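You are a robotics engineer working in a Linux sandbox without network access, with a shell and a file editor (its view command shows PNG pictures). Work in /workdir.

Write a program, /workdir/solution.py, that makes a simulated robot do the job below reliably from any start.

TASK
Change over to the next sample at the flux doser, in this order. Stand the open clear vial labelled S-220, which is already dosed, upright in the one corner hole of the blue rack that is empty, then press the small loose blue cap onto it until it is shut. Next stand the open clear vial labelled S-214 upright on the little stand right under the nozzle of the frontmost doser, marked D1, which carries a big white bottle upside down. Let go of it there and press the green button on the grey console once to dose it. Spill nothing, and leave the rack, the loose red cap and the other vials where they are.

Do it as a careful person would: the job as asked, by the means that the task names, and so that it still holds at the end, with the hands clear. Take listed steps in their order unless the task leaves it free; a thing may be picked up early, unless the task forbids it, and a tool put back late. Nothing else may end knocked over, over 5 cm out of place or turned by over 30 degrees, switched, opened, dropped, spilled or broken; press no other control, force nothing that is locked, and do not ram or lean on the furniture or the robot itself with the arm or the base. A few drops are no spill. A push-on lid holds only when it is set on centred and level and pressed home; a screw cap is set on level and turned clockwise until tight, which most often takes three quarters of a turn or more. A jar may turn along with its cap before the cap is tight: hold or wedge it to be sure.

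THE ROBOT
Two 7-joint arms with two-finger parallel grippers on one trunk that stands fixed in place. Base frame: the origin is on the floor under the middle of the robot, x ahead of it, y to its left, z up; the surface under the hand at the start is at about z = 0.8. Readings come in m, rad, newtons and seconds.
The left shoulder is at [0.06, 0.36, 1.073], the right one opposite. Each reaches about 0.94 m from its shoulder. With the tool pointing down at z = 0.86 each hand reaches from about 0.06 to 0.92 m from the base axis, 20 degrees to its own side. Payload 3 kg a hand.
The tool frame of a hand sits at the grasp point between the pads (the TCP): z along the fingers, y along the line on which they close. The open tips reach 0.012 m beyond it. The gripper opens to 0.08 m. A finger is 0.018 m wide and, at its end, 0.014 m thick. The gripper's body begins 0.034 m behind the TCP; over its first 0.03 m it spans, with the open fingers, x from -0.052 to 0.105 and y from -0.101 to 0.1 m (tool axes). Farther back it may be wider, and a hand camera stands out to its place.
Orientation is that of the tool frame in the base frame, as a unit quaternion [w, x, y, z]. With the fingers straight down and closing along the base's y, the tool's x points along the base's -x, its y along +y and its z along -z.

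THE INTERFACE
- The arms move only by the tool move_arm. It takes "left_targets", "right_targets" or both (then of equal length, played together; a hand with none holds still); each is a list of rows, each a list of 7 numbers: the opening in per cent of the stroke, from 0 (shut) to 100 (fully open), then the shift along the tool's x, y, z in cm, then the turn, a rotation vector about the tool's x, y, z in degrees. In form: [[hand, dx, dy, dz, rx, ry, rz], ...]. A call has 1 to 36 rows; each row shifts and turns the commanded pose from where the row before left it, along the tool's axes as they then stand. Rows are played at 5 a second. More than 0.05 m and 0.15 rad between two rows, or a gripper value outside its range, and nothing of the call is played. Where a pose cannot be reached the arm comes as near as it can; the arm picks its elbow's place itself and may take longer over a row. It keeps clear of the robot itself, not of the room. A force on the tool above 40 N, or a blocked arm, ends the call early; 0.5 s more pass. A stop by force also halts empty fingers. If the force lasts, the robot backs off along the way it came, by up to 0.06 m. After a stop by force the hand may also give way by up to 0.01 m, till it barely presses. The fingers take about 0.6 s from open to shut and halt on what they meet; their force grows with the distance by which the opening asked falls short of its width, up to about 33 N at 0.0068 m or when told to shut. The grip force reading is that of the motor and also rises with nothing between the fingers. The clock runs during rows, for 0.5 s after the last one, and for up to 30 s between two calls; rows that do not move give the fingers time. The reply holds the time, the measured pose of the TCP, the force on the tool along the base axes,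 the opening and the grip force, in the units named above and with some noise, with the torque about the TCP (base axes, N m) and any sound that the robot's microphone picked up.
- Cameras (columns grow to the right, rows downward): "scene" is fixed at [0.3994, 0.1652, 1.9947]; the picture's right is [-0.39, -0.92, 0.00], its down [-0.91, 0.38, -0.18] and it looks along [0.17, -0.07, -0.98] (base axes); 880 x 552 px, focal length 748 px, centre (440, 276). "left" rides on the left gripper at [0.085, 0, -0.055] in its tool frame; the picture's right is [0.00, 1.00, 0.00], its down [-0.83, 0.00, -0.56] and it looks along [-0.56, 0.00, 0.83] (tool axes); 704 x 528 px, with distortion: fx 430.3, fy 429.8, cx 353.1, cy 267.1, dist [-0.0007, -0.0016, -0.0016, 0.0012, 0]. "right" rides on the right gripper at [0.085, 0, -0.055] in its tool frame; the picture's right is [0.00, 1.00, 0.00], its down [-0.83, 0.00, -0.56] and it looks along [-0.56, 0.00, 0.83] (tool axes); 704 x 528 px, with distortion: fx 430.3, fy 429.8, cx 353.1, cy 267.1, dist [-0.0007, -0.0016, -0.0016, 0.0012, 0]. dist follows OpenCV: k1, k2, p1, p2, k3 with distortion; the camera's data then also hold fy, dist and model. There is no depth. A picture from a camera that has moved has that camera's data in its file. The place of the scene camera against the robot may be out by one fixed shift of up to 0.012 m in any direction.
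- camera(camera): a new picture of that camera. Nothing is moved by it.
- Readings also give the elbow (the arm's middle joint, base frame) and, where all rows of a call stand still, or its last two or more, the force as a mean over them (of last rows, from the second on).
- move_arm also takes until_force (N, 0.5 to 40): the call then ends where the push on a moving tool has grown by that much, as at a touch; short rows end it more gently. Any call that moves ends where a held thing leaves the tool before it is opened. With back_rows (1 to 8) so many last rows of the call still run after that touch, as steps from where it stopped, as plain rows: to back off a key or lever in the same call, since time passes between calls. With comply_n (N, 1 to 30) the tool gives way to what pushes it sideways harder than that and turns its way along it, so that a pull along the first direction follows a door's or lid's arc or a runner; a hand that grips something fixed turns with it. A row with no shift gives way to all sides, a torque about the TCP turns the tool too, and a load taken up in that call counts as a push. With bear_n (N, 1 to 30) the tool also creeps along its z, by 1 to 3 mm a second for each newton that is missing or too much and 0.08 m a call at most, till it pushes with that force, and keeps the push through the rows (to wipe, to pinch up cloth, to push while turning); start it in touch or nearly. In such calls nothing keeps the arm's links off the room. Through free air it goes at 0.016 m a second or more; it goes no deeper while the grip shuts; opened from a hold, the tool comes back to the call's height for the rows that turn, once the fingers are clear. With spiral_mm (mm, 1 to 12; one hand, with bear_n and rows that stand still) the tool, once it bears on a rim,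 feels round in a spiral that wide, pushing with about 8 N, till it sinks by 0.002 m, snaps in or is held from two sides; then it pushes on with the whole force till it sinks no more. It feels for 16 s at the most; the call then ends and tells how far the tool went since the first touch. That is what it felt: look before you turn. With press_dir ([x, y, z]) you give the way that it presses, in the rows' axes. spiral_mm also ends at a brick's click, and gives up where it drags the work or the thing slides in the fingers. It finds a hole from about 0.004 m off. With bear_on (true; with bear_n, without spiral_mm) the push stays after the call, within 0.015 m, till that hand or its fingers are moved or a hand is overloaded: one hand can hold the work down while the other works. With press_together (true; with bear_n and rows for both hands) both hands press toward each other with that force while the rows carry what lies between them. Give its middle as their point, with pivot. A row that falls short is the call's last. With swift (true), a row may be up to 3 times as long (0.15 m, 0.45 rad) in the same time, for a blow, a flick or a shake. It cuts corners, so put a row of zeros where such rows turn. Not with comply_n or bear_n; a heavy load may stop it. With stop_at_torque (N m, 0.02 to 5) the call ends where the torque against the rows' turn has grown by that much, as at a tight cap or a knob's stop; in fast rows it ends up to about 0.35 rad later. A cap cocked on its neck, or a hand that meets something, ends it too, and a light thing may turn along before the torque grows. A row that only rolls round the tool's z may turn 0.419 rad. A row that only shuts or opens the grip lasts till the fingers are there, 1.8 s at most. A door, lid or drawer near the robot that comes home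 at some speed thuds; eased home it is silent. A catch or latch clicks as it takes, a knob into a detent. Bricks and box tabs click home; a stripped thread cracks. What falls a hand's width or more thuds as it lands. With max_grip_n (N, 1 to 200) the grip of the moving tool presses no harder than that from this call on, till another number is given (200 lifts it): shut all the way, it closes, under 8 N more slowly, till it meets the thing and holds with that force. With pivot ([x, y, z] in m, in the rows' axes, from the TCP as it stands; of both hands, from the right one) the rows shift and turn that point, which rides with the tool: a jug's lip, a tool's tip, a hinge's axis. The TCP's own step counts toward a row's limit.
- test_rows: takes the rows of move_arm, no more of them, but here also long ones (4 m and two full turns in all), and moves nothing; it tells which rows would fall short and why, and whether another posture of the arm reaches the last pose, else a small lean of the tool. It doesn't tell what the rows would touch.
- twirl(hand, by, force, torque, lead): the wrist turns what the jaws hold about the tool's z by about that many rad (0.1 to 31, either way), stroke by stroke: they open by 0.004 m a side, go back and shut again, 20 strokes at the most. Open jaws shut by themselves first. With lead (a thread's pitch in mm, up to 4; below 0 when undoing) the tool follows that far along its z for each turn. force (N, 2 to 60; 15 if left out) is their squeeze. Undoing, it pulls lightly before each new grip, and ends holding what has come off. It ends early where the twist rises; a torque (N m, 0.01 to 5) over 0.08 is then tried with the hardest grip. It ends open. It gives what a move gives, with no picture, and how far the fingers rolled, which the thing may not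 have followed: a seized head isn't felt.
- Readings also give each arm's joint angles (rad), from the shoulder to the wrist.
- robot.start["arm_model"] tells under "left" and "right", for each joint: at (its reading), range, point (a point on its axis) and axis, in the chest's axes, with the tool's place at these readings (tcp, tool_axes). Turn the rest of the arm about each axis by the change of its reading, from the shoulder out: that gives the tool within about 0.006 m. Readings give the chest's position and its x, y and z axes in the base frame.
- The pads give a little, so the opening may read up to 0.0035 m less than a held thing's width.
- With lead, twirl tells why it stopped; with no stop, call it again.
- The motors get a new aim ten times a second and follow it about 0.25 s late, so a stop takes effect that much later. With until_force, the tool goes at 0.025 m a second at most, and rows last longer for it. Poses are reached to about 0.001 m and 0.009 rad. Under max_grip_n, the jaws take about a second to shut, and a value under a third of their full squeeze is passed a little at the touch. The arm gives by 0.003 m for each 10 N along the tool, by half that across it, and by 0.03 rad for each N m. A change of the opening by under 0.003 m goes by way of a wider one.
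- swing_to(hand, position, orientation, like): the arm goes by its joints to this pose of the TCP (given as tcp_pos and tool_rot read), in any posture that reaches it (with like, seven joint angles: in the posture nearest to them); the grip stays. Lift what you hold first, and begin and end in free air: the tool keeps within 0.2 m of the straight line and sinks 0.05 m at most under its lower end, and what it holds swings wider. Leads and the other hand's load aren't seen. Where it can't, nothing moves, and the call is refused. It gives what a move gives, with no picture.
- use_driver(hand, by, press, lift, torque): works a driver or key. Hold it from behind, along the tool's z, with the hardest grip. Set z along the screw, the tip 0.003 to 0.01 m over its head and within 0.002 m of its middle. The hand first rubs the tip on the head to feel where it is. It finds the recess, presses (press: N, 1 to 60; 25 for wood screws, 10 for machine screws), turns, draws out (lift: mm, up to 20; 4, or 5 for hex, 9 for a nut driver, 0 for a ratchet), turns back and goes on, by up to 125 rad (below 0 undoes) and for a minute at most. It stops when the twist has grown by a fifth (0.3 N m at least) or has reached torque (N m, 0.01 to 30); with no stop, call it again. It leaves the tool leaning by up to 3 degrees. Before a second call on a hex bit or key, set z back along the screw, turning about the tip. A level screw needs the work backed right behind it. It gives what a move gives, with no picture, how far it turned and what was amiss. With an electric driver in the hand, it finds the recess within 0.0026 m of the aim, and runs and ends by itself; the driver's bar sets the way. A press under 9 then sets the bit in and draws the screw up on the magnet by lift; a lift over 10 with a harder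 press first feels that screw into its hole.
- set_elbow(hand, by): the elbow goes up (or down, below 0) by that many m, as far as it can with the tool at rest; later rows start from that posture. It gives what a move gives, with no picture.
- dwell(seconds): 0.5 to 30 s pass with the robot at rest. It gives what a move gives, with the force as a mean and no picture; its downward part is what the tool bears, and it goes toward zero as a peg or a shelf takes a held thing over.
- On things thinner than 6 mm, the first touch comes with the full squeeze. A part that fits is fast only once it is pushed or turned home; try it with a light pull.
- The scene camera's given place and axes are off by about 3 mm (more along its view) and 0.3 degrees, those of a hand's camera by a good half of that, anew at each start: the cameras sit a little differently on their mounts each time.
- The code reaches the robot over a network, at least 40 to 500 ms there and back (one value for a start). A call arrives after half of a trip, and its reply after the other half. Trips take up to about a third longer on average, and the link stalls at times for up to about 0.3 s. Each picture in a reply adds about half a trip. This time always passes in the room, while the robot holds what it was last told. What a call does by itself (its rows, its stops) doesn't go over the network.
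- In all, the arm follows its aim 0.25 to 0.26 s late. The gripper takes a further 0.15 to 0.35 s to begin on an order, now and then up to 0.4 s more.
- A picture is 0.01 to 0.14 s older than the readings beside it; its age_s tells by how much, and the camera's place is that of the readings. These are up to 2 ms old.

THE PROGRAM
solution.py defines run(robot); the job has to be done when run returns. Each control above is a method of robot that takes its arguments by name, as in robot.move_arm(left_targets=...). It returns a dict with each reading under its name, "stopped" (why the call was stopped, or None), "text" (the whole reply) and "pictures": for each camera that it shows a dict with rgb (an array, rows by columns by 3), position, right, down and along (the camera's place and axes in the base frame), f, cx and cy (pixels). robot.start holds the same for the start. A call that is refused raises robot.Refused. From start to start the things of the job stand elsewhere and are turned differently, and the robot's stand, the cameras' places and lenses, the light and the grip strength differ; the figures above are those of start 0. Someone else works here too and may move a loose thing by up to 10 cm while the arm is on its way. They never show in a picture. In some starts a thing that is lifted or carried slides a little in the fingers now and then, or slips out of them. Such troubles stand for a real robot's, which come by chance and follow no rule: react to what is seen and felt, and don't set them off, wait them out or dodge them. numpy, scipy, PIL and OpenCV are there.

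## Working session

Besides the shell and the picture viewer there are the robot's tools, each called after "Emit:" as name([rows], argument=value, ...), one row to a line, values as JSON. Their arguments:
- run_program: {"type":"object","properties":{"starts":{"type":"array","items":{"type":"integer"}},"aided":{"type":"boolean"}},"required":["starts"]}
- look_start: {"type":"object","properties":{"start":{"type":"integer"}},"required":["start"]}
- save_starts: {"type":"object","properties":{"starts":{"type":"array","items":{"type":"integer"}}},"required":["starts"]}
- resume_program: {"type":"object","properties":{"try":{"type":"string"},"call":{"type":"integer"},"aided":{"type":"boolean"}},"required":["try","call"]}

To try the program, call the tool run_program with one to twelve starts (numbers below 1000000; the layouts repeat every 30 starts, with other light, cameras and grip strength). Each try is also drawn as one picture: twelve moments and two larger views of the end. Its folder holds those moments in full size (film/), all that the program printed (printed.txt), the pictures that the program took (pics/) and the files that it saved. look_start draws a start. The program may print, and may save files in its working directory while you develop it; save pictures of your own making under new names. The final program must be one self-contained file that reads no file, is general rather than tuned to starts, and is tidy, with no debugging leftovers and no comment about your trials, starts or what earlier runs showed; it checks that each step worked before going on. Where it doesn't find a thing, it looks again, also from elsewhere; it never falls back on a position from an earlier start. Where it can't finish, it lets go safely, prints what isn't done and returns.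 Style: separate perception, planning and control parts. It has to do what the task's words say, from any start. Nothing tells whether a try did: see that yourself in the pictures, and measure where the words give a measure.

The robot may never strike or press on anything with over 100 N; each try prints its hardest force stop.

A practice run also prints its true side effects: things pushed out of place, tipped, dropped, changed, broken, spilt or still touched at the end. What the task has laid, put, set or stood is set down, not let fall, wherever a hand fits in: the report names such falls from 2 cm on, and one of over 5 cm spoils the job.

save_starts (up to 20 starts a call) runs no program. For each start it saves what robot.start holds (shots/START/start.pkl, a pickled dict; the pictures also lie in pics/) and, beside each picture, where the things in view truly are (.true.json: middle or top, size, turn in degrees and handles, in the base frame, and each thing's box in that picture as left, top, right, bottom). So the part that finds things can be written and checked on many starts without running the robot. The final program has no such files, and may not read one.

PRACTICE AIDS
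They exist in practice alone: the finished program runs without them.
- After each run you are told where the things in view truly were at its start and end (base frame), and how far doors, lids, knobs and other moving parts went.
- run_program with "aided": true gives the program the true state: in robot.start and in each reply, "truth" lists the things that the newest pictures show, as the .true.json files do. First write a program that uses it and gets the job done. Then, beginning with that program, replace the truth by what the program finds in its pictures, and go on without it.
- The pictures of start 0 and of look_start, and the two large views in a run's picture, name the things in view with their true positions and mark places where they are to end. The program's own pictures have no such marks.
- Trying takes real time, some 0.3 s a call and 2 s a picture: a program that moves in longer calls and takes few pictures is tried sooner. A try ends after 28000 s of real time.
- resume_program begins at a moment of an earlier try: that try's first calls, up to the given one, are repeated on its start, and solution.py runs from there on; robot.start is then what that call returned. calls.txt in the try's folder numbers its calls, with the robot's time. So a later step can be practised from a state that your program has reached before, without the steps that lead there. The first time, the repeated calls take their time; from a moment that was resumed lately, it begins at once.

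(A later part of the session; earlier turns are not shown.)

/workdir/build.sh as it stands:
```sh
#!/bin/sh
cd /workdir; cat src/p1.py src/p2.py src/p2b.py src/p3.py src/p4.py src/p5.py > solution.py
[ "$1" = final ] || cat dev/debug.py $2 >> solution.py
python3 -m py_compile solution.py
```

```bash
cd /workdir && ./build.sh final && diff dev/solution_v024.py solution.py | grep -v '^<' | cut -c3- | head -190; awk 'length>120' solution.py; python - <<'E'
import ast,re
s=open('/workdir/solution.py').read(); t=ast.parse(s)
names=set()
for n in ast.walk(t):
    if isinstance(n,(ast.FunctionDef,ast.ClassDef)): names.add(n.name)
for n in t.body:
    if isinstance(n,ast.Assign): names|={x.id for x in n.targets}
print([n for n in names if len(re.findall(r'\b'+n+r'\b',s))<2])
E
```

```text
a84,86
    def backed(self, distance):
        return self.shifted(-distance * self.axes[:, 2])

4c287
-
        support = np.sum(np.abs(result.fun) < max(1.1, 0.0004 / pixel)) / len(points)
4a408,414
def shows_hollow(view, centre):
    """Whether the cap, seen from above, has its open side up: then it is dark along the inside of its wall."""
    middle, inside = (np.median(view.sample("light", circle(centre + CAP.height / 2 * UP, radius, 48)[None]))
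                      for radius in (0.003, 0.014))
    return inside < 0.8 * middle


0a491,492
FACING = np.array([0.5, -0.06, 1.05])               # where the hands meet tip to tip, away from the mixer
CAP_GRIP = 0.010                                    # how far over the cap's middle the TCP is when it holds it
5a628,643
def facing_poses(held):
    """The poses in which the left and the right hand hold the cap from its two sides, with crossed fingers."""
    def tipped(pose, angle):
        turn = rotation([angle, 0.0, 0.0])
        return Pose(FACING + turn @ pose.position, turn @ pose.axes)

    offer = placing_pose(held, np.zeros(3), fingers_down(FACING, np.pi / 2).axes)
    return tipped(fingers_down(CAP_GRIP * UP, 0.0), -np.pi / 2), tipped(offer, np.pi / 2)


def laying_pose(console, obstacles):
    """The pose in which a hand has most room to lay the cap on the bench before the console."""
    spots = (console.place(-0.17, y, BENCH + CAP.height / 2 + CAP_GRIP) for y in np.linspace(-0.1, 0.06, 9))
    return max((fingers_down(spot, 0.0) for spot in spots), key=lambda pose: clearance(pose, CAP_WIDTH, obstacles))


0,622c648,652
-
LEFT_PARKED = fingers_down([0.33, 0.30, 1.2], 0.0)
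LEFT_READY = fingers_down([0.4, 0.12, 1.15], 0.0)           # past the mixer
LEFT_LEVEL = fingers_level([0.46, 0.15, 1.10], 0.0)
RIGHT_PARKED = fingers_down([0.42, -0.35, 1.1], 0.0)
RIGHT_READY = fingers_down(FACING - [0.0, 0.25, 0.0], np.pi / 2)
2a813
STEP_ATTEMPTS = 6
0c831
-
BLUE_CAP = Kind("blue cap", CAP, find_caps, CAP_WIDTH, CAP_GRIP)
5a847
        self.facing = False         # the hands are tipped towards each other to turn the cap over
7c929,932
-
        pose = roomy_pose(centre + kind.grip * UP, kind.width + margin, obstacles)
        if clearance(pose, kind.width + margin, obstacles) < -0.002:
            raise Trouble(f"the hand has no room at the {kind.name}'s place")
        return pose
0a966,1014
    def pick_cap(self):
        """Take the blue cap by its top; if it lies open side up, turn it over first."""
        def locate():
            nonlocal hollow
            place = self.find_loose(BLUE_CAP, BENCH + CAP.height / 2)
            hollow = shows_hollow(self.right.look(), place)
            return place

        hollow = False
        for _ in range(ATTEMPTS):
            self.pick(BLUE_CAP, locate, 0.016)
            if not hollow:
                return
            self.turn_cap_over()
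        raise Trouble("the cap does not stay top up")

    def turn_cap_over(self):
        """Pass the cap to the left hand tip to tip, so that this one holds it the other way round."""
        right, left = self.right, self.left
        right.travel(RIGHT_READY)
        take, offer = facing_poses(self.measure_held(right, BLUE_CAP, right.look()))
        self.facing = True
        left.move(LEFT_READY, take)
        left.set_opening(CAP_WIDTH + 0.016)
        left.trim(take)
        right.move(offer.shifted([0.0, -0.08, 0.0]))
        right.trim(offer.shifted([0.0, -0.02, 0.0]))
        if right.feel(offer, 3):
            raise Trouble("the cap met something on its way to the left hand")
        right.trim(offer)
        left.grip(CAP_WIDTH)
        right.release()
        self.part_hands()

    def part_hands(self):
        """Part the hands that face each other; the left one lays the cap down if it alone has it."""
        right, left = self.right, self.left
        if right.holds(CAP_WIDTH):
            left.release()
        right.move(right.pose.backed(0.06), RIGHT_READY, RIGHT_PARKED)
        if left.holds(CAP_WIDTH):
            pose = laying_pose(self.console, obstacle_points(self.console, self.rack, self.lids, FACING))
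            left.move(left.pose.backed(0.03), Pose(at_height(pose.position, FACING[2]), pose.axes))
            left.trim(pose.shifted(0.015 * UP))
            left.lower(pose)
        left.release()
        left.move(left.pose.backed(0.08), LEFT_READY, LEFT_PARKED)
        self.facing = False

31c1115
-
        hand.travel(RIGHT_PARKED)
39c1123
-
        hand.move(LEFT_LEVEL)
53a1138,1139
        if self.facing:
            self.part_hands()
68c1154
-
        self.left.move(fingers_down([min(x, 0.35), y - 0.03, z], 0.0), LEFT_PARKED)
02c1188
-
            self.pick_cap()
13c1199
-
        self.right.travel(RIGHT_PARKED)
15c1201
-
            hand.move(LEFT_READY)
48c1234
-
        hand.travel(RIGHT_PARKED)
65c1251
-
    for _ in range(STEP_ATTEMPTS):
[]
```

Emit:
run_program(starts=[203,204,206,207,208,213,214,216,217,218,219,221])

```text
start 203: the program ran to its end; ended at 311 s after 135 calls; force stops 0; side effects: none; picture: runs/029_start203/film.png
truly, at the start (base frame, m): dosed sample vial middle [0.41, -0.103, 0.831], turned -133.0 degrees; corner blue rack well top [0.693, -0.215, 0.804], turned -90.0 degrees; sample vial middle [0.651, -0.089, 0.835], turned -90.0 degrees; first doser stand top [0.856, 0.37, 0.995], turned -90.0 degrees; dose button middle [0.679, 0.072, 0.856], slid to -0.0 (shut 0.0, open 0.004); front mixer cup middle [0.632, 0.483, 1.206], turned to 0.0 degrees (shut 0.0, open 360.0); front mixer clamp middle [0.621, 0.484, 1.268], turned to 0.0 degrees (shut 0.0, open 155.0); dosing cap middle [0.856, 0.37, 1.286], turned -90.0 degrees; vial cap middle [0.651, -0.215, 0.865], turned -90.0 degrees; extraction switch middle [0.679, 0.26, 0.86], turned to 60.0 degrees (shut 0.0, open 60.0); reset switch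 middle [0.671, 0.328, 0.86], turned to 60.0 degrees (shut 0.0, open 60.0); vial cap middle [0.651, -0.131, 0.865], turned -90.0 degrees; doser dial middle [0.679, 0.192, 0.86], turned to 0.0 degrees (shut 0.0, open 135.0); jar lid middle [0.665, -0.307, 0.859], turned -90.0 degrees; grams dial middle [0.679, 0.128, 0.86], turned to 0.0 degrees (shut 0.0, open 100.0); rejected sample vial middle [0.651, -0.215, 0.835], turned -90.0 degrees
truly, at the end (base frame, m): dosed sample vial middle [0.692, -0.214, 0.835], turned -157.0 degrees; sample vial middle [0.855, 0.371, 1.026], turned -59.0 degrees; first doser stand top [0.856, 0.37, 0.995], turned -90.0 degrees; dose button middle [0.679, 0.072, 0.856], slid to -0.0 (shut 0.0, open 0.004); vial cap middle [0.52, 0.15, 0.804], turned -90.0 degrees; grams dial middle [0.679, 0.128, 0.86], turned to 0.0 degrees (shut 0.0, open 100.0); doser dial middle [0.679, 0.192, 0.86], turned to 0.0 degrees (shut 0.0, open 135.0); extraction switch middle [0.679, 0.26, 0.86], turned to 60.0 degrees (shut 0.0, open 60.0); jar lid middle [0.665, -0.307, 0.859], turned -90.0 degrees; jar lid middle [0.665, -0.392, 0.859], turned -90.0 degrees; front mixer button middle [0.679, 0.024, 0.856], slid to -0.0 (shut 0.0, open 0.004); vial cap middle [0.651, -0.215, 0.865], turned -90.0 degrees; reset switch middle [0.671, 0.328, 0.86], turned to 60.0 degrees (shut 0.0, open 60.0); iron ore jar middle [0.665, -0.307, 0.831], turned -90.0 degrees; limestone jar middle [0.665, -0.392, 0.831], turned -90.0 degrees; rear mixer button middle [0.679, -0.024, 0.856], slid to -0.0 (shut 0.0, open 0.004)
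truly, parts that move: dose button slides from 0 (shut) to 4 (open) mm: -0 at the start, -0 to 3.5 on the way, -0 at the end; front mixer cup turns from 0 (shut) to 360 (open) degrees: 0 at the start, 0 to 0 on the way, 0 at the end; front mixer clamp turns from 0 (shut) to 155 (open) degrees: 0 at the start, 0 to 0 on the way, 0 at the end; extraction switch turns from 0 (shut) to 60 (open) degrees: 60 at the start, 60 to 60 on the way, 60 at the end; reset switch turns from 0 (shut) to 60 (open) degrees: 60 at the start, 60 to 60 on the way, 60 at the end; doser dial turns from 0 (shut) to 135 (open) degrees: 0 at the start, 0 to 0 on the way, 0 at the end; grams dial turns from 0 (shut) to 100 (open) degrees: 0 at the start, 0 to 0 on the way, 0 at the end; front mixer button slides from 0 (shut) to 4 (open) mm: -0 at the start, -0 to -0 on the way, -0 at the end
Done.

start 204: the program ran to its end; ended at 306 s after 128 calls; force stops 0; side effects: none; picture: runs/029_start204/film.png
truly, at the start (base frame, m): dosed sample vial middle [0.422, -0.137, 0.831], turned 44.0 degrees; corner blue rack well top [0.62, -0.298, 0.804], turned -90.0 degrees; sample vial middle [0.578, -0.172, 0.835], turned -90.0 degrees; first doser stand top [0.856, 0.32, 0.995], turned -90.0 degrees; dose button middle [0.679, 0.022, 0.856], slid to -0.0 (shut 0.0, open 0.004); front mixer cup middle [0.632, 0.433, 1.206], turned to 0.0 degrees (shut 0.0, open 360.0); vial cap middle [0.578, -0.298, 0.865], turned -90.0 degrees; vial cap middle [0.578, -0.214, 0.865], turned -90.0 degrees; jar lid middle [0.592, -0.39, 0.859], turned -90.0 degrees; rejected sample vial middle [0.578, -0.298, 0.835], turned -90.0 degrees; jar lid middle [0.592, -0.475, 0.859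], turned -90.0 degrees; doser dial middle [0.679, 0.142, 0.86], turned to 0.0 degrees (shut 0.0, open 135.0); sample vial middle [0.578, -0.214, 0.835], turned -90.0 degrees; grams dial middle [0.679, 0.078, 0.86], turned to 0.0 degrees (shut 0.0, open 100.0); iron ore jar middle [0.592, -0.39, 0.831], turned -90.0 degrees; extraction switch middle [0.679, 0.21, 0.86], turned to 60.0 degrees (shut 0.0, open 60.0)
truly, at the end (base frame, m): dosed sample vial middle [0.619, -0.298, 0.835], turned 19.0 degrees; sample vial middle [0.856, 0.32, 1.026], turned 37.0 degrees; first doser stand top [0.856, 0.32, 0.995], turned -90.0 degrees; dose button middle [0.679, 0.022, 0.856], slid to -0.0 (shut 0.0, open 0.004); vial cap middle [0.578, -0.298, 0.865], turned -90.0 degrees; jar lid middle [0.592, -0.39, 0.859], turned -90.0 degrees; vial cap middle [0.52, 0.1, 0.804], turned -90.0 degrees; vial cap middle [0.619, -0.298, 0.865], turned -120.0 degrees; vial cap middle [0.578, -0.214, 0.865], turned -90.0 degrees; rejected sample vial middle [0.578, -0.298, 0.835], turned -90.0 degrees; jar lid middle [0.592, -0.475, 0.859], turned -90.0 degrees; doser dial middle [0.679, 0.142, 0.86], turned to 0.0 degrees (shut 0.0, open 135.0); iron ore jar middle [0.592, -0.39, 0.831], turned -90.0 degrees; extraction switch middle [0.679, 0.21, 0.86], turned to 60.0 degrees (shut 0.0, open 60.0); grams dial middle [0.679, 0.078, 0.86], turned to 0.0 degrees (shut 0.0, open 100.0); sample vial middle [0.578, -0.214, 0.835], turned -90.0 degrees
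truly, parts that move: dose button slides from 0 (shut) to 4 (open) mm: -0 at the start, -0 to 3.5 on the way, -0 at the end; front mixer cup turns from 0 (shut) to 360 (open) degrees: 0 at the start, 0 to 0 on the way, 0 at the end; doser dial turns from 0 (shut) to 135 (open) degrees: 0 at the start, 0 to 0 on the way, 0 at the end; grams dial turns from 0 (shut) to 100 (open) degrees: 0 at the start, 0 to 0 on the way, 0 at the end; extraction switch turns from 0 (shut) to 60 (open) degrees: 60 at the start, 60 to 60 on the way, 60 at the end; front mixer button slides from 0 (shut) to 4 (open) mm: -0 at the start, -0 to -0 on the way, -0 at the end; rear mixer button slides from 0 (shut) to 4 (open) mm: -0 at the start, -0 to -0 on the way, -0 at the end; emergency stop button slides from 0 (shut) to 8 (open) mm: 0 at the start, 0 to 0 on the way, 0 at the end
Done.

start 206: the program ran to its end; ended at 273 s after 126 calls; force stops 0; side effects: none; picture: runs/029_start206/film.png
truly, at the start (base frame, m): dosed sample vial middle [0.315, -0.167, 0.831], turned -178.0 degrees; corner blue rack well top [0.518, -0.348, 0.804], turned -90.0 degrees; sample vial middle [0.476, -0.222, 0.835], turned -90.0 degrees; first doser stand top [0.756, 0.27, 0.995], turned -90.0 degrees; dose button middle [0.579, -0.028, 0.856], slid to -0.0 (shut 0.0, open 0.004); jar lid middle [0.49, -0.44, 0.859], turned -90.0 degrees; jar lid middle [0.49, -0.525, 0.859], turned -90.0 degrees; vial cap middle [0.476, -0.348, 0.865], turned -90.0 degrees; bench scale tare button middle [0.594, -0.455, 0.819], slid to -0.0 (shut 0.0, open 0.002); rejected sample vial middle [0.476, -0.348, 0.835], turned -90.0 degrees; limestone jar middle [0.49, -0.525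, 0.831], turned -90.0 degrees; vial cap middle [0.476, -0.264, 0.865], turned -90.0 degrees; porcelain crucible middle [0.615, -0.55, 0.82], turned -90.0 degrees; blank vial middle [0.518, -0.264, 0.835], turned -90.0 degrees; small vial rack middle [0.497, -0.285, 0.821], turned -90.0 degrees; sample vial middle [0.476, -0.264, 0.835], turned -90.0 degrees
truly, at the end (base frame, m): dosed sample vial middle [0.517, -0.347, 0.835], turned 147.0 degrees; sample vial middle [0.755, 0.27, 1.026], turned -67.0 degrees; first doser stand top [0.756, 0.27, 0.995], turned -90.0 degrees; dose button middle [0.579, -0.028, 0.856], slid to -0.0 (shut 0.0, open 0.004); vial cap middle [0.476, -0.348, 0.865], turned -90.0 degrees; vial cap middle [0.517, -0.347, 0.865], turned -125.0 degrees; vial cap middle [0.476, -0.264, 0.865], turned -90.0 degrees; jar lid middle [0.49, -0.44, 0.859], turned -90.0 degrees; extraction switch middle [0.579, 0.16, 0.86], turned to 60.0 degrees (shut 0.0, open 60.0); rejected sample vial middle [0.476, -0.348, 0.835], turned -90.0 degrees; doser dial middle [0.579, 0.092, 0.86], turned to 0.0 degrees (shut 0.0, open 135.0); reset switch middle [0.571, 0.228, 0.86], turned to 60.0 degrees (shut 0.0, open 60.0); sample vial middle [0.476, -0.264, 0.835], turned -90.0 degrees; small vial rack middle [0.497, -0.285, 0.821], turned -90.0 degrees; grams dial middle [0.579, 0.028, 0.86], turned to 0.0 degrees (shut 0.0, open 100.0); iron ore jar middle [0.49, -0.44, 0.831], turned -90.0 degrees
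truly, parts that move: dose button slides from 0 (shut) to 4 (open) mm: -0 at the start, -0 to 3.8 on the way, -0 at the end; bench scale tare button slides from 0 (shut) to 2 (open) mm: -0 at the start, -0 to -0 on the way, -0 at the end; grams dial turns from 0 (shut) to 100 (open) degrees: 0 at the start, 0 to 0 on the way, 0 at the end; front mixer button slides from 0 (shut) to 4 (open) mm: -0 at the start, -0 to -0 on the way, -0 at the end; rear mixer button slides from 0 (shut) to 4 (open) mm: -0 at the start, -0 to -0 on the way, -0 at the end; doser dial turns from 0 (shut) to 135 (open) degrees: 0 at the start, 0 to 0 on the way, 0 at the end; emergency stop button slides from 0 (shut) to 8 (open) mm: 0 at the start, 0 to 0 on the way, 0 at the end; extraction switch turns from 0 (shut) to 60 (open) degrees: 60 at the start, 60 to 60 on the way, 60 at the end
Done.

start 207: the program ran to its end; ended at 387 s after 149 calls; force stops 0; side effects: none; picture: runs/029_start207/film.png
truly, at the start (base frame, m): dosed sample vial middle [0.569, -0.119, 0.831], turned -7.0 degrees; corner blue rack well top [0.824, -0.348, 0.804], turned -90.0 degrees; sample vial middle [0.782, -0.222, 0.835], turned -90.0 degrees; first doser stand top [0.856, 0.27, 0.995], turned -90.0 degrees; dose button middle [0.679, -0.028, 0.856], slid to -0.0 (shut 0.0, open 0.004); dosing cap middle [0.856, 0.27, 1.286], turned -90.0 degrees; flux bottle middle [0.856, 0.27, 1.431], turned -90.0 degrees; reset switch middle [0.671, 0.228, 0.86], turned to 60.0 degrees (shut 0.0, open 60.0); extraction switch middle [0.679, 0.16, 0.86], turned to 60.0 degrees (shut 0.0, open 60.0); doser dial middle [0.679, 0.092, 0.86], turned to 0.0 degrees (shut 0.0,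 open 135.0); main switch middle [0.76, 0.16, 0.859], turned to 90.0 degrees (shut 0.0, open 90.0); grams dial middle [0.679, 0.028, 0.86], turned to 0.0 degrees (shut 0.0, open 100.0)
truly, at the end (base frame, m): sample vial middle [0.855, 0.269, 1.026], turned -59.0 degrees; first doser stand top [0.856, 0.27, 0.995], turned -90.0 degrees; dose button middle [0.679, -0.028, 0.856], slid to -0.0 (shut 0.0, open 0.004); front mixer cup middle [0.632, 0.383, 1.206], turned to 0.0 degrees (shut 0.0, open 360.0); vial cap middle [0.52, 0.05, 0.804], turned -90.0 degrees; extraction switch middle [0.679, 0.16, 0.86], turned to 60.0 degrees (shut 0.0, open 60.0); reset switch middle [0.671, 0.228, 0.86], turned to 60.0 degrees (shut 0.0, open 60.0); front mixer clamp middle [0.621, 0.384, 1.268], turned to 0.0 degrees (shut 0.0, open 155.0); doser dial middle [0.679, 0.092, 0.86], turned to 0.0 degrees (shut 0.0, open 135.0); grams dial middle [0.679, 0.028, 0.86], turned to 0.0 degrees (shut 0.0, open 100.0); main switch middle [0.76, 0.16, 0.859], turned to 90.0 degrees (shut 0.0, open 90.0); front mixer button middle [0.679, -0.076, 0.856], slid to -0.0 (shut 0.0, open 0.004); rear mixer button middle [0.679, -0.124, 0.856], slid to -0.0 (shut 0.0, open 0.004); vial cap middle [0.782, -0.348, 0.865], turned -90.0 degrees; vial cap middle [0.782, -0.264, 0.865], turned -90.0 degrees; rejected sample vial middle [0.782, -0.348, 0.835], turned -90.0 degrees
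truly, parts that move: dose button slides from 0 (shut) to 4 (open) mm: -0 at the start, -0 to 3.1 on the way, -0 at the end; reset switch turns from 0 (shut) to 60 (open) degrees: 60 at the start, 60 to 60 on the way, 60 at the end; extraction switch turns from 0 (shut) to 60 (open) degrees: 60 at the start, 60 to 60 on the way, 60 at the end; doser dial turns from 0 (shut) to 135 (open) degrees: 0 at the start, 0 to 0 on the way, 0 at the end; main switch turns from 0 (shut) to 90 (open) degrees: 90 at the start, 90 to 90 on the way, 90 at the end; grams dial turns from 0 (shut) to 100 (open) degrees: 0 at the start, 0 to 0 on the way, 0 at the end; front mixer button slides from 0 (shut) to 4 (open) mm: -0 at the start, -0 to -0 on the way, -0 at the end; rear mixer button slides from 0 (shut) to 4 (open) mm: -0 at the start, -0 to -0 on the way, -0 at the end
Done.

start 208: the program ran to its end; ended at 504 s after 249 calls; force stops 0; side effects: none; picture: runs/029_start208/film.png
truly, at the start (base frame, m): dosed sample vial middle [0.472, -0.185, 0.831], turned 94.0 degrees; corner blue rack well top [0.664, -0.298, 0.804], turned -90.0 degrees; sample vial middle [0.622, -0.172, 0.835], turned -90.0 degrees; first doser stand top [0.906, 0.319, 0.995], turned -90.0 degrees; dose button middle [0.729, 0.022, 0.856], slid to -0.0 (shut 0.0, open 0.004); front mixer cup middle [0.682, 0.433, 1.206], turned to 0.0 degrees (shut 0.0, open 360.0); front mixer clamp middle [0.671, 0.434, 1.268], turned to 0.0 degrees (shut 0.0, open 155.0); doser dial middle [0.729, 0.142, 0.86], turned to 0.0 degrees (shut 0.0, open 135.0); extraction switch middle [0.729, 0.21, 0.86], turned to 60.0 degrees (shut 0.0, open 60.0); grams dial middle [0.729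, 0.078, 0.86], turned to 0.0 degrees (shut 0.0, open 100.0); vial cap middle [0.57, 0.1, 0.804], turned -90.0 degrees; reset switch middle [0.721, 0.278, 0.86], turned to 60.0 degrees (shut 0.0, open 60.0); vial cap middle [0.622, -0.298, 0.865], turned -90.0 degrees; jar lid middle [0.636, -0.39, 0.859], turned -90.0 degrees; front mixer button middle [0.729, -0.026, 0.856], slid to -0.0 (shut 0.0, open 0.004); vial cap middle [0.622, -0.214, 0.865], turned -90.0 degrees
truly, at the end (base frame, m): dosed sample vial middle [0.662, -0.299, 0.835], turned 78.0 degrees; corner blue rack well top [0.664, -0.298, 0.804], turned -90.0 degrees; sample vial middle [0.905, 0.319, 1.026], turned -63.0 degrees; first doser stand top [0.906, 0.319, 0.995], turned -90.0 degrees; dose button middle [0.729, 0.022, 0.856], slid to -0.0 (shut 0.0, open 0.004); vial cap middle [0.622, -0.298, 0.865], turned -90.0 degrees; vial cap middle [0.57, 0.1, 0.804], turned -90.0 degrees; jar lid middle [0.636, -0.39, 0.859], turned -90.0 degrees; vial cap middle [0.622, -0.214, 0.865], turned -90.0 degrees; rejected sample vial middle [0.622, -0.298, 0.835], turned -90.0 degrees; vial cap middle [0.662, -0.299, 0.865], turned -143.0 degrees; jar lid middle [0.636, -0.475, 0.859], turned -90.0 degrees; iron ore jar middle [0.636, -0.39, 0.831], turned -90.0 degrees; doser dial middle [0.729, 0.142, 0.86], turned to 0.0 degrees (shut 0.0, open 135.0); sample vial middle [0.622, -0.214, 0.835], turned -90.0 degrees; extraction switch middle [0.729, 0.21, 0.86], turned to 60.0 degrees (shut 0.0, open 60.0)
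truly, parts that move: dose button slides from 0 (shut) to 4 (open) mm: -0 at the start, -0 to 3.5 on the way, -0 at the end; front mixer cup turns from 0 (shut) to 360 (open) degrees: 0 at the start, 0 to 0 on the way, 0 at the end; front mixer clamp turns from 0 (shut) to 155 (open) degrees: 0 at the start, 0 to 0 on the way, 0 at the end; doser dial turns from 0 (shut) to 135 (open) degrees: 0 at the start, 0 to 0 on the way, 0 at the end; extraction switch turns from 0 (shut) to 60 (open) degrees: 60 at the start, 60 to 60 on the way, 60 at the end; grams dial turns from 0 (shut) to 100 (open) degrees: 0 at the start, 0 to 0 on the way, 0 at the end; reset switch turns from 0 (shut) to 60 (open) degrees: 60 at the start, 60 to 60 on the way, 60 at the end; front mixer button slides from 0 (shut) to 4 (open) mm: -0 at the start, -0 to -0 on the way, -0 at the end
Trouble: the cap does not snap on.
Trouble: the right hand was stopped: stopped in row 1 (right hand): the held thing left the tool; the commanded pose is now the measured one.
Done.

start 213: the program ran to its end; ended at 283 s after 127 calls; force stops 0; side effects: none; picture: runs/029_start213/film.png
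truly, at the start (base frame, m): dosed sample vial middle [0.441, -0.102, 0.831], turned 36.0 degrees; corner blue rack well top [0.64, -0.298, 0.804], turned -90.0 degrees; sample vial middle [0.598, -0.172, 0.835], turned -90.0 degrees; first doser stand top [0.906, 0.32, 0.995], turned -90.0 degrees; dose button middle [0.729, 0.022, 0.856], slid to -0.0 (shut 0.0, open 0.004); front mixer cup middle [0.682, 0.433, 1.206], turned to 0.0 degrees (shut 0.0, open 360.0); front mixer clamp middle [0.671, 0.434, 1.268], turned to 0.0 degrees (shut 0.0, open 155.0); vial cap middle [0.598, -0.298, 0.865], turned -90.0 degrees; doser dial middle [0.729, 0.142, 0.86], turned to 0.0 degrees (shut 0.0, open 135.0); vial cap middle [0.57, 0.1, 0.804], turned -90.0 degrees; grams dial middle [0.729, 0.078, 0.86], turned to 0.0 degrees (shut 0.0, open 100.0); extraction switch middle [0.729, 0.21, 0.86], turned to 60.0 degrees (shut 0.0, open 60.0); vial cap middle [0.598, -0.214, 0.865], turned -90.0 degrees; jar lid middle [0.612, -0.39, 0.859], turned -90.0 degrees; reset switch middle [0.721, 0.278, 0.86], turned to 60.0 degrees (shut 0.0, open 60.0); front mixer button middle [0.729, -0.026, 0.856], slid to -0.0 (shut 0.0, open 0.004)
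truly, at the end (base frame, m): dosed sample vial middle [0.64, -0.297, 0.835], turned 7.0 degrees; corner blue rack well top [0.64, -0.298, 0.804], turned -90.0 degrees; sample vial middle [0.906, 0.32, 1.026], turned 45.0 degrees; first doser stand top [0.906, 0.32, 0.995], turned -90.0 degrees; dose button middle [0.729, 0.022, 0.856], slid to -0.0 (shut 0.0, open 0.004); vial cap middle [0.598, -0.298, 0.865], turned -90.0 degrees; jar lid middle [0.612, -0.39, 0.859], turned -90.0 degrees; vial cap middle [0.57, 0.1, 0.804], turned -90.0 degrees; vial cap middle [0.598, -0.214, 0.865], turned -90.0 degrees; vial cap middle [0.64, -0.297, 0.865], turned -120.0 degrees; rejected sample vial middle [0.598, -0.298, 0.835], turned -90.0 degrees; jar lid middle [0.612, -0.475, 0.859], turned -90.0 degrees; iron ore jar middle [0.612, -0.39, 0.831], turned -90.0 degrees; sample vial middle [0.598, -0.214, 0.835], turned -90.0 degrees; limestone jar middle [0.612, -0.475, 0.831], turned -90.0 degrees; small vial rack middle [0.619, -0.235, 0.821], turned -90.0 degrees
truly, parts that move: dose button slides from 0 (shut) to 4 (open) mm: -0 at the start, -0 to 3.2 on the way, -0 at the end; front mixer cup turns from 0 (shut) to 360 (open) degrees: 0 at the start, 0 to 0 on the way, 0 at the end; front mixer clamp turns from 0 (shut) to 155 (open) degrees: 0 at the start, 0 to 0 on the way, 0 at the end; doser dial turns from 0 (shut) to 135 (open) degrees: 0 at the start, 0 to 0 on the way, 0 at the end; grams dial turns from 0 (shut) to 100 (open) degrees: 0 at the start, 0 to 0 on the way, 0 at the end; extraction switch turns from 0 (shut) to 60 (open) degrees: 60 at the start, 60 to 60 on the way, 60 at the end; reset switch turns from 0 (shut) to 60 (open) degrees: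 60 at the start, 60 to 60 on the way, 60 at the end; front mixer button slides from 0 (shut) to 4 (open) mm: -0 at the start, -0 to -0 on the way, -0 at the end
Done.

start 214: the program ran to its end; ended at 288 s after 125 calls; force stops 0; side effects: none; picture: runs/029_start214/film.png
truly, at the start (base frame, m): dosed sample vial middle [0.438, -0.197, 0.831], turned -97.0 degrees; corner blue rack well top [0.693, -0.39, 0.804], turned -90.0 degrees; sample vial middle [0.651, -0.264, 0.835], turned -90.0 degrees; first doser stand top [0.856, 0.27, 0.995], turned -90.0 degrees; dose button middle [0.679, -0.028, 0.856], slid to -0.0 (shut 0.0, open 0.004); front mixer cup middle [0.632, 0.383, 1.206], turned to 0.0 degrees (shut 0.0, open 360.0); front mixer clamp middle [0.621, 0.384, 1.268], turned to 0.0 degrees (shut 0.0, open 155.0); vial cap middle [0.651, -0.39, 0.865], turned -90.0 degrees; vial cap middle [0.651, -0.306, 0.865], turned -90.0 degrees; jar lid middle [0.665, -0.482, 0.859], turned -90.0 degrees; rejected sample vial middle [0.651, -0.39, 0.835], turned -90.0 degrees; doser dial middle [0.679, 0.092, 0.86], turned to 0.0 degrees (shut 0.0, open 135.0); vial cap middle [0.52, 0.05, 0.804], turned -90.0 degrees; sample vial middle [0.651, -0.306, 0.835], turned -90.0 degrees; extraction switch middle [0.679, 0.16, 0.86], turned to 60.0 degrees (shut 0.0, open 60.0); grams dial middle [0.679, 0.028, 0.86], turned to 0.0 degrees (shut 0.0, open 100.0)
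truly, at the end (base frame, m): dosed sample vial middle [0.694, -0.39, 0.835], turned -122.0 degrees; corner blue rack well top [0.693, -0.39, 0.804], turned -90.0 degrees; sample vial middle [0.855, 0.27, 1.026], turned 35.0 degrees; first doser stand top [0.856, 0.27, 0.995], turned -90.0 degrees; dose button middle [0.679, -0.028, 0.856], slid to -0.0 (shut 0.0, open 0.004); front mixer cup middle [0.632, 0.383, 1.206], turned to 0.0 degrees (shut 0.0, open 360.0); vial cap middle [0.52, 0.05, 0.804], turned -90.0 degrees; extraction switch middle [0.679, 0.16, 0.86], turned to 60.0 degrees (shut 0.0, open 60.0); reset switch middle [0.671, 0.228, 0.86], turned to 60.0 degrees (shut 0.0, open 60.0); front mixer clamp middle [0.621, 0.384, 1.268], turned to 0.0 degrees (shut 0.0, open 155.0); doser dial middle [0.679, 0.092, 0.86], turned to 0.0 degrees (shut 0.0, open 135.0); vial cap middle [0.651, -0.306, 0.865], turned -90.0 degrees; vial cap middle [0.651, -0.39, 0.865], turned -90.0 degrees; grams dial middle [0.679, 0.028, 0.86], turned to 0.0 degrees (shut 0.0, open 100.0); sample vial middle [0.651, -0.306, 0.835], turned -90.0 degrees; rejected sample vial middle [0.651, -0.39, 0.835], turned -90.0 degrees
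truly, parts that move: dose button slides from 0 (shut) to 4 (open) mm: -0 at the start, -0 to 3.6 on the way, -0 at the end; front mixer cup turns from 0 (shut) to 360 (open) degrees: 0 at the start, 0 to 0 on the way, 0 at the end; front mixer clamp turns from 0 (shut) to 155 (open) degrees: 0 at the start, 0 to 0 on the way, 0 at the end; doser dial turns from 0 (shut) to 135 (open) degrees: 0 at the start, 0 to 0 on the way, 0 at the end; extraction switch turns from 0 (shut) to 60 (open) degrees: 60 at the start, 60 to 60 on the way, 60 at the end; grams dial turns from 0 (shut) to 100 (open) degrees: 0 at the start, 0 to 0 on the way, 0 at the end; front mixer button slides from 0 (shut) to 4 (open) mm: -0 at the start, -0 to -0 on the way, -0 at the end; rear mixer button slides from 0 (shut) to 4 (open) mm: -0 at the start, -0 to -0 on the way, -0 at the end
Done.

start 216: the program ran to its end; ended at 288 s after 131 calls; force stops 0; side effects: none; picture: runs/029_start216/film.png
truly, at the start (base frame, m): dosed sample vial middle [0.401, -0.164, 0.831], turned -139.0 degrees; corner blue rack well top [0.523, -0.372, 0.804], turned -119.0 degrees; sample vial middle [0.547, -0.242, 0.835], turned -119.0 degrees; first doser stand top [0.756, 0.369, 0.995], turned -90.0 degrees; dose button middle [0.579, 0.072, 0.856], slid to -0.0 (shut 0.0, open 0.004); grams dial middle [0.579, 0.128, 0.86], turned to 0.0 degrees (shut 0.0, open 100.0); doser dial middle [0.579, 0.192, 0.86], turned to 0.0 degrees (shut 0.0, open 135.0); front mixer button middle [0.579, 0.024, 0.856], slid to -0.0 (shut 0.0, open 0.004); vial cap middle [0.527, -0.279, 0.865], turned -119.0 degrees; front mixer cup middle [0.532, 0.483, 1.206], turned to 0.0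 degrees (shut 0.0, open 360.0); front mixer clamp middle [0.521, 0.484, 1.268], turned to 0.0 degrees (shut 0.0, open 155.0); vial cap middle [0.486, -0.352, 0.865], turned -119.0 degrees; rear mixer button middle [0.579, -0.024, 0.856], slid to -0.0 (shut 0.0, open 0.004); extraction switch middle [0.579, 0.26, 0.86], turned to 60.0 degrees (shut 0.0, open 60.0); emergency stop button middle [0.66, -0.02, 0.874], slid to 0.0 (shut 0.0, open 0.008); blank vial middle [0.563, -0.299, 0.835], turned -119.0 degrees
truly, at the end (base frame, m): dosed sample vial middle [0.522, -0.373, 0.835], turned -174.0 degrees; corner blue rack well top [0.523, -0.372, 0.804], turned -119.0 degrees; sample vial middle [0.755, 0.369, 1.026], turned -59.0 degrees; first doser stand top [0.756, 0.369, 0.995], turned -90.0 degrees; dose button middle [0.579, 0.072, 0.856], slid to -0.0 (shut 0.0, open 0.004); vial cap middle [0.486, -0.352, 0.865], turned -119.0 degrees; vial cap middle [0.522, -0.373, 0.865], turned -140.0 degrees; vial cap middle [0.527, -0.279, 0.865], turned -119.0 degrees; grams dial middle [0.579, 0.128, 0.86], turned to 0.0 degrees (shut 0.0, open 100.0); doser dial middle [0.579, 0.192, 0.86], turned to 0.0 degrees (shut 0.0, open 135.0); rejected sample vial middle [0.486, -0.352, 0.835], turned -119.0 degrees; extraction switch middle [0.579, 0.26, 0.86], turned to 60.0 degrees (shut 0.0, open 60.0); sample vial middle [0.527, -0.279, 0.835], turned -119.0 degrees; vial cap middle [0.42, 0.15, 0.804], turned -90.0 degrees; jar lid middle [0.565, -0.455, 0.859], turned -90.0 degrees; front mixer button middle [0.579, 0.024, 0.856], slid to -0.0 (shut 0.0, open 0.004)
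truly, parts that move: dose button slides from 0 (shut) to 4 (open) mm: -0 at the start, -0 to 3.9 on the way, -0 at the end; grams dial turns from 0 (shut) to 100 (open) degrees: 0 at the start, 0 to 0 on the way, 0 at the end; doser dial turns from 0 (shut) to 135 (open) degrees: 0 at the start, 0 to 0 on the way, 0 at the end; front mixer button slides from 0 (shut) to 4 (open) mm: -0 at the start, -0 to -0 on the way, -0 at the end; front mixer cup turns from 0 (shut) to 360 (open) degrees: 0 at the start, 0 to 0 on the way, 0 at the end; front mixer clamp turns from 0 (shut) to 155 (open) degrees: 0 at the start, 0 to 0 on the way, 0 at the end; rear mixer button slides from 0 (shut) to 4 (open) mm: -0 at the start, -0 to -0 on the way, -0 at the end; extraction switch turns from 0 (shut) to 60 (open) degrees: 60 at the start, 60 to 60 on the way, 60 at the end
Done.

start 217: the program ran to its end; ended at 304 s after 149 calls; force stops 0; side effects: none; picture: runs/029_start217/film.png
truly, at the start (base frame, m): dosed sample vial middle [0.581, -0.197, 0.831], turned 118.0 degrees; corner blue rack well top [0.693, -0.285, 0.804], turned 175.0 degrees; sample vial middle [0.823, -0.255, 0.835], turned 175.0 degrees; first doser stand top [0.856, 0.32, 0.995], turned -90.0 degrees; dose button middle [0.679, 0.022, 0.856], slid to -0.0 (shut 0.0, open 0.004); dosing cap middle [0.856, 0.32, 1.286], turned -90.0 degrees; flux bottle middle [0.856, 0.32, 1.431], turned -90.0 degrees; extraction switch middle [0.679, 0.21, 0.86], turned to 60.0 degrees (shut 0.0, open 60.0); doser dial middle [0.679, 0.142, 0.86], turned to 0.0 degrees (shut 0.0, open 135.0); reset switch middle [0.671, 0.278, 0.86], turned to 60.0 degrees (shut 0.0, open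 60.0); grams dial middle [0.679, 0.078, 0.86], turned to 0.0 degrees (shut 0.0, open 100.0); main switch middle [0.76, 0.21, 0.859], turned to 90.0 degrees (shut 0.0, open 90.0); vial cap middle [0.697, -0.243, 0.865], turned 175.0 degrees; front mixer button middle [0.679, -0.026, 0.856], slid to -0.0 (shut 0.0, open 0.004); rejected sample vial middle [0.697, -0.243, 0.835], turned 175.0 degrees; rear mixer button middle [0.679, -0.074, 0.856], slid to -0.0 (shut 0.0, open 0.004)
truly, at the end (base frame, m): dosed sample vial middle [0.693, -0.285, 0.835], turned 161.0 degrees; corner blue rack well top [0.693, -0.285, 0.804], turned 175.0 degrees; sample vial middle [0.856, 0.32, 1.026], turned -144.0 degrees; first doser stand top [0.856, 0.32, 0.995], turned -90.0 degrees; dose button middle [0.679, 0.022, 0.856], slid to -0.0 (shut 0.0, open 0.004); vial cap middle [0.52, 0.1, 0.804], turned -90.0 degrees; doser dial middle [0.679, 0.142, 0.86], turned to 0.0 degrees (shut 0.0, open 135.0); extraction switch middle [0.679, 0.21, 0.86], turned to 60.0 degrees (shut 0.0, open 60.0); grams dial middle [0.679, 0.078, 0.86], turned to 0.0 degrees (shut 0.0, open 100.0); reset switch middle [0.671, 0.278, 0.86], turned to 60.0 degrees (shut 0.0, open 60.0); front mixer cup middle [0.632, 0.433, 1.206], turned to 0.0 degrees (shut 0.0, open 360.0); vial cap middle [0.693, -0.285, 0.865], turned -63.0 degrees; front mixer button middle [0.679, -0.026, 0.856], slid to -0.0 (shut 0.0, open 0.004); vial cap middle [0.697, -0.243, 0.865], turned 175.0 degrees; main switch middle [0.76, 0.21, 0.859], turned to 90.0 degrees (shut 0.0, open 90.0); rear mixer button middle [0.679, -0.074, 0.856], slid to -0.0 (shut 0.0, open 0.004)
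truly, parts that move: dose button slides from 0 (shut) to 4 (open) mm: -0 at the start, -0 to 3.5 on the way, -0 at the end; extraction switch turns from 0 (shut) to 60 (open) degrees: 60 at the start, 60 to 60 on the way, 60 at the end; doser dial turns from 0 (shut) to 135 (open) degrees: 0 at the start, 0 to 0 on the way, 0 at the end; reset switch turns from 0 (shut) to 60 (open) degrees: 60 at the start, 60 to 60 on the way, 60 at the end; grams dial turns from 0 (shut) to 100 (open) degrees: 0 at the start, 0 to 0 on the way, 0 at the end; main switch turns from 0 (shut) to 90 (open) degrees: 90 at the start, 90 to 90 on the way, 90 at the end; front mixer button slides from 0 (shut) to 4 (open) mm: -0 at the start, -0 to -0 on the way, -0 at the end; rear mixer button slides from 0 (shut) to 4 (open) mm: -0 at the start, -0 to -0 on the way, -0 at the end
Done.

start 218: the program ran to its end; ended at 375 s after 174 calls; force stops 1, the hardest at 40 N; side effects: none; picture: runs/029_start218/film.png
truly, at the start (base frame, m): dosed sample vial middle [0.381, -0.054, 0.831], turned -136.0 degrees; corner blue rack well top [0.561, -0.248, 0.804], turned -90.0 degrees; sample vial middle [0.519, -0.122, 0.835], turned -90.0 degrees; first doser stand top [0.856, 0.37, 0.995], turned -90.0 degrees; dose button middle [0.679, 0.072, 0.856], slid to -0.0 (shut 0.0, open 0.004); front mixer cup middle [0.632, 0.483, 1.206], turned to 0.0 degrees (shut 0.0, open 360.0); dosing cap middle [0.856, 0.37, 1.286], turned -90.0 degrees; vial cap middle [0.519, -0.164, 0.865], turned -90.0 degrees; flux bottle middle [0.856, 0.37, 1.431], turned -90.0 degrees; vial cap middle [0.519, -0.248, 0.865], turned -90.0 degrees; sample vial middle [0.519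, -0.164, 0.835], turned -90.0 degrees; blank vial middle [0.561, -0.164, 0.835], turned -90.0 degrees; rejected sample vial middle [0.519, -0.248, 0.835], turned -90.0 degrees; jar lid middle [0.533, -0.34, 0.859], turned -90.0 degrees; blank vial middle [0.561, -0.122, 0.835], turned -90.0 degrees; small vial rack middle [0.54, -0.185, 0.821], turned -90.0 degrees
truly, at the end (base frame, m): dosed sample vial middle [0.561, -0.248, 0.835], turned -166.0 degrees; sample vial middle [0.855, 0.368, 1.026], turned -48.0 degrees; first doser stand top [0.856, 0.37, 0.995], turned -90.0 degrees; dose button middle [0.679, 0.072, 0.856], slid to -0.0 (shut 0.0, open 0.004); jar lid middle [0.533, -0.34, 0.859], turned -90.0 degrees; vial cap middle [0.519, -0.248, 0.865], turned -90.0 degrees; jar lid middle [0.533, -0.425, 0.859], turned -90.0 degrees; vial cap middle [0.561, -0.248, 0.865], turned -116.0 degrees; iron ore jar middle [0.533, -0.34, 0.831], turned -90.0 degrees; vial cap middle [0.52, 0.15, 0.804], turned -90.0 degrees; rejected sample vial middle [0.519, -0.248, 0.835], turned -90.0 degrees; limestone jar middle [0.533, -0.425, 0.831], turned -90.0 degrees; vial cap middle [0.519, -0.164, 0.865], turned -90.0 degrees; grams dial middle [0.679, 0.128, 0.86], turned to 0.0 degrees (shut 0.0, open 100.0); doser dial middle [0.679, 0.192, 0.86], turned to 0.0 degrees (shut 0.0, open 135.0); extraction switch middle [0.679, 0.26, 0.86], turned to 60.0 degrees (shut 0.0, open 60.0)
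truly, parts that move: dose button slides from 0 (shut) to 4 (open) mm: -0 at the start, -0 to 3.3 on the way, -0 at the end; front mixer cup turns from 0 (shut) to 360 (open) degrees: 0 at the start, 0 to 0 on the way, 0 at the end; front mixer button slides from 0 (shut) to 4 (open) mm: -0 at the start, -0 to -0 on the way, -0 at the end; grams dial turns from 0 (shut) to 100 (open) degrees: 0 at the start, 0 to 0 on the way, 0 at the end; rear mixer button slides from 0 (shut) to 4 (open) mm: -0 at the start, -0 to -0 on the way, -0 at the end; doser dial turns from 0 (shut) to 135 (open) degrees: 0 at the start, 0 to 0 on the way, 0 at the end; emergency stop button slides from 0 (shut) to 8 (open) mm: 0 at the start, 0 to 0 on the way, 0 at the end; extraction switch turns from 0 (shut) to 60 (open) degrees: 60 at the start, 60 to 60 on the way, 60 at the end
Trouble: the left hand was stopped: stopped in row 8 (left hand): the force on the tool passed its limit at 40 N (the readings are from after the stop); the commanded pose is now the measured one.
Done.

start 219: the program ran to its end; ended at 317 s after 153 calls; force stops 0; side effects: none; picture: runs/029_start219/film.png
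truly, at the start (base frame, m): dosed sample vial middle [0.456, -0.14, 0.831], turned 125.0 degrees; corner blue rack well top [0.608, -0.248, 0.804], turned -90.0 degrees; sample vial middle [0.566, -0.122, 0.835], turned -90.0 degrees; first doser stand top [0.906, 0.369, 0.995], turned -90.0 degrees; dose button middle [0.729, 0.072, 0.856], slid to -0.0 (shut 0.0, open 0.004); front mixer cup middle [0.682, 0.483, 1.206], turned to 0.0 degrees (shut 0.0, open 360.0); vial cap middle [0.566, -0.248, 0.865], turned -90.0 degrees; vial cap middle [0.566, -0.164, 0.865], turned -90.0 degrees; jar lid middle [0.58, -0.34, 0.859], turned -90.0 degrees; dosing cap middle [0.906, 0.369, 1.286], turned -90.0 degrees; rejected sample vial middle [0.566, -0.248, 0.835], turned -90.0 degrees; sample vial middle [0.566, -0.164, 0.835], turned -90.0 degrees; blank vial middle [0.608, -0.164, 0.835], turned -90.0 degrees; small vial rack middle [0.587, -0.185, 0.821], turned -90.0 degrees; jar lid middle [0.58, -0.425, 0.859], turned -90.0 degrees; iron ore jar middle [0.58, -0.34, 0.831], turned -90.0 degrees
truly, at the end (base frame, m): dosed sample vial middle [0.609, -0.249, 0.835], turned 108.0 degrees; sample vial middle [0.908, 0.369, 1.026], turned 30.0 degrees; first doser stand top [0.906, 0.369, 0.995], turned -90.0 degrees; dose button middle [0.729, 0.072, 0.856], slid to -0.0 (shut 0.0, open 0.004); jar lid middle [0.58, -0.34, 0.859], turned -90.0 degrees; vial cap middle [0.567, -0.248, 0.865], turned -90.0 degrees; jar lid middle [0.58, -0.425, 0.859], turned -90.0 degrees; vial cap middle [0.57, 0.15, 0.804], turned -90.0 degrees; vial cap middle [0.609, -0.249, 0.865], turned -116.0 degrees; iron ore jar middle [0.58, -0.34, 0.831], turned -90.0 degrees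; rejected sample vial middle [0.567, -0.248, 0.835], turned -90.0 degrees; limestone jar middle [0.58, -0.425, 0.831], turned -90.0 degrees; vial cap middle [0.566, -0.164, 0.865], turned -90.0 degrees; sample vial middle [0.566, -0.164, 0.835], turned -90.0 degrees; grams dial middle [0.729, 0.128, 0.86], turned to 0.0 degrees (shut 0.0, open 100.0); doser dial middle [0.729, 0.192, 0.86], turned to 0.0 degrees (shut 0.0, open 135.0)
truly, parts that move: dose button slides from 0 (shut) to 4 (open) mm: -0 at the start, -0 to 3.7 on the way, -0 at the end; front mixer cup turns from 0 (shut) to 360 (open) degrees: 0 at the start, 0 to 0 on the way, 0 at the end; front mixer button slides from 0 (shut) to 4 (open) mm: -0 at the start, -0 to -0 on the way, -0 at the end; grams dial turns from 0 (shut) to 100 (open) degrees: 0 at the start, 0 to 0 on the way, 0 at the end; rear mixer button slides from 0 (shut) to 4 (open) mm: -0 at the start, -0 to -0 on the way, -0 at the end; doser dial turns from 0 (shut) to 135 (open) degrees: 0 at the start, 0 to 0 on the way, 0 at the end; emergency stop button slides from 0 (shut) to 8 (open) mm: 0 at the start, 0 to 0 on the way, 0 at the end; extraction switch turns from 0 (shut) to 60 (open) degrees: 60 at the start, 60 to 60 on the way, 60 at the end
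Done.

start 221: the program ran to its end; ended at 310 s after 142 calls; force stops 0; side effects: none; picture: runs/029_start221/film.png
truly, at the start (base frame, m): dosed sample vial middle [0.469, -0.038, 0.831], turned -174.0 degrees; corner blue rack well top [0.655, -0.248, 0.804], turned -90.0 degrees; sample vial middle [0.613, -0.122, 0.835], turned -90.0 degrees; first doser stand top [0.906, 0.369, 0.995], turned -90.0 degrees; dose button middle [0.729, 0.072, 0.856], slid to -0.0 (shut 0.0, open 0.004); dosing cap middle [0.906, 0.369, 1.286], turned -90.0 degrees; extraction switch middle [0.729, 0.26, 0.86], turned to 60.0 degrees (shut 0.0, open 60.0); doser dial middle [0.729, 0.192, 0.86], turned to 0.0 degrees (shut 0.0, open 135.0); reset switch middle [0.721, 0.328, 0.86], turned to 60.0 degrees (shut 0.0, open 60.0); grams dial middle [0.729, 0.128, 0.86], turned to 0.0 degrees (shut 0.0, open 100.0); main switch middle [0.81, 0.26, 0.859], turned to 90.0 degrees (shut 0.0, open 90.0); flux bottle middle [0.906, 0.369, 1.431], turned -90.0 degrees; vial cap middle [0.613, -0.164, 0.865], turned -90.0 degrees; vial cap middle [0.613, -0.248, 0.865], turned -90.0 degrees; vial cap middle [0.57, 0.15, 0.804], turned -90.0 degrees; front mixer button middle [0.729, 0.024, 0.856], slid to -0.0 (shut 0.0, open 0.004)
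truly, at the end (base frame, m): dosed sample vial middle [0.654, -0.248, 0.835], turned 158.0 degrees; corner blue rack well top [0.655, -0.248, 0.804], turned -90.0 degrees; sample vial middle [0.904, 0.371, 1.026], turned 36.0 degrees; first doser stand top [0.906, 0.369, 0.995], turned -90.0 degrees; dose button middle [0.729, 0.072, 0.856], slid to -0.0 (shut 0.0, open 0.004); jar lid middle [0.627, -0.34, 0.859], turned -90.0 degrees; vial cap middle [0.57, 0.15, 0.804], turned -90.0 degrees; vial cap middle [0.613, -0.248, 0.865], turned -90.0 degrees; jar lid middle [0.627, -0.425, 0.859], turned -90.0 degrees; iron ore jar middle [0.627, -0.34, 0.831], turned -90.0 degrees; rejected sample vial middle [0.613, -0.248, 0.835], turned -90.0 degrees; vial cap middle [0.654, -0.248, 0.865], turned -119.0 degrees; limestone jar middle [0.627, -0.425, 0.831], turned -90.0 degrees; vial cap middle [0.613, -0.164, 0.865], turned -90.0 degrees; grams dial middle [0.729, 0.128, 0.86], turned to 0.0 degrees (shut 0.0, open 100.0); doser dial middle [0.729, 0.192, 0.86], turned to 0.0 degrees (shut 0.0, open 135.0)
truly, parts that move: dose button slides from 0 (shut) to 4 (open) mm: -0 at the start, -0 to 3.2 on the way, -0 at the end; extraction switch turns from 0 (shut) to 60 (open) degrees: 60 at the start, 60 to 60 on the way, 60 at the end; doser dial turns from 0 (shut) to 135 (open) degrees: 0 at the start, 0 to 0 on the way, 0 at the end; reset switch turns from 0 (shut) to 60 (open) degrees: 60 at the start, 60 to 60 on the way, 60 at the end; grams dial turns from 0 (shut) to 100 (open) degrees: 0 at the start, 0 to 0 on the way, 0 at the end; main switch turns from 0 (shut) to 90 (open) degrees: 90 at the start, 90 to 90 on the way, 90 at the end; front mixer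 button slides from 0 (shut) to 4 (open) mm: -0 at the start, -0 to -0 on the way, -0 at the end; rear mixer button slides from 0 (shut) to 4 (open) mm: -0 at the start, -0 to -0 on the way, -0 at the end
Done.
```

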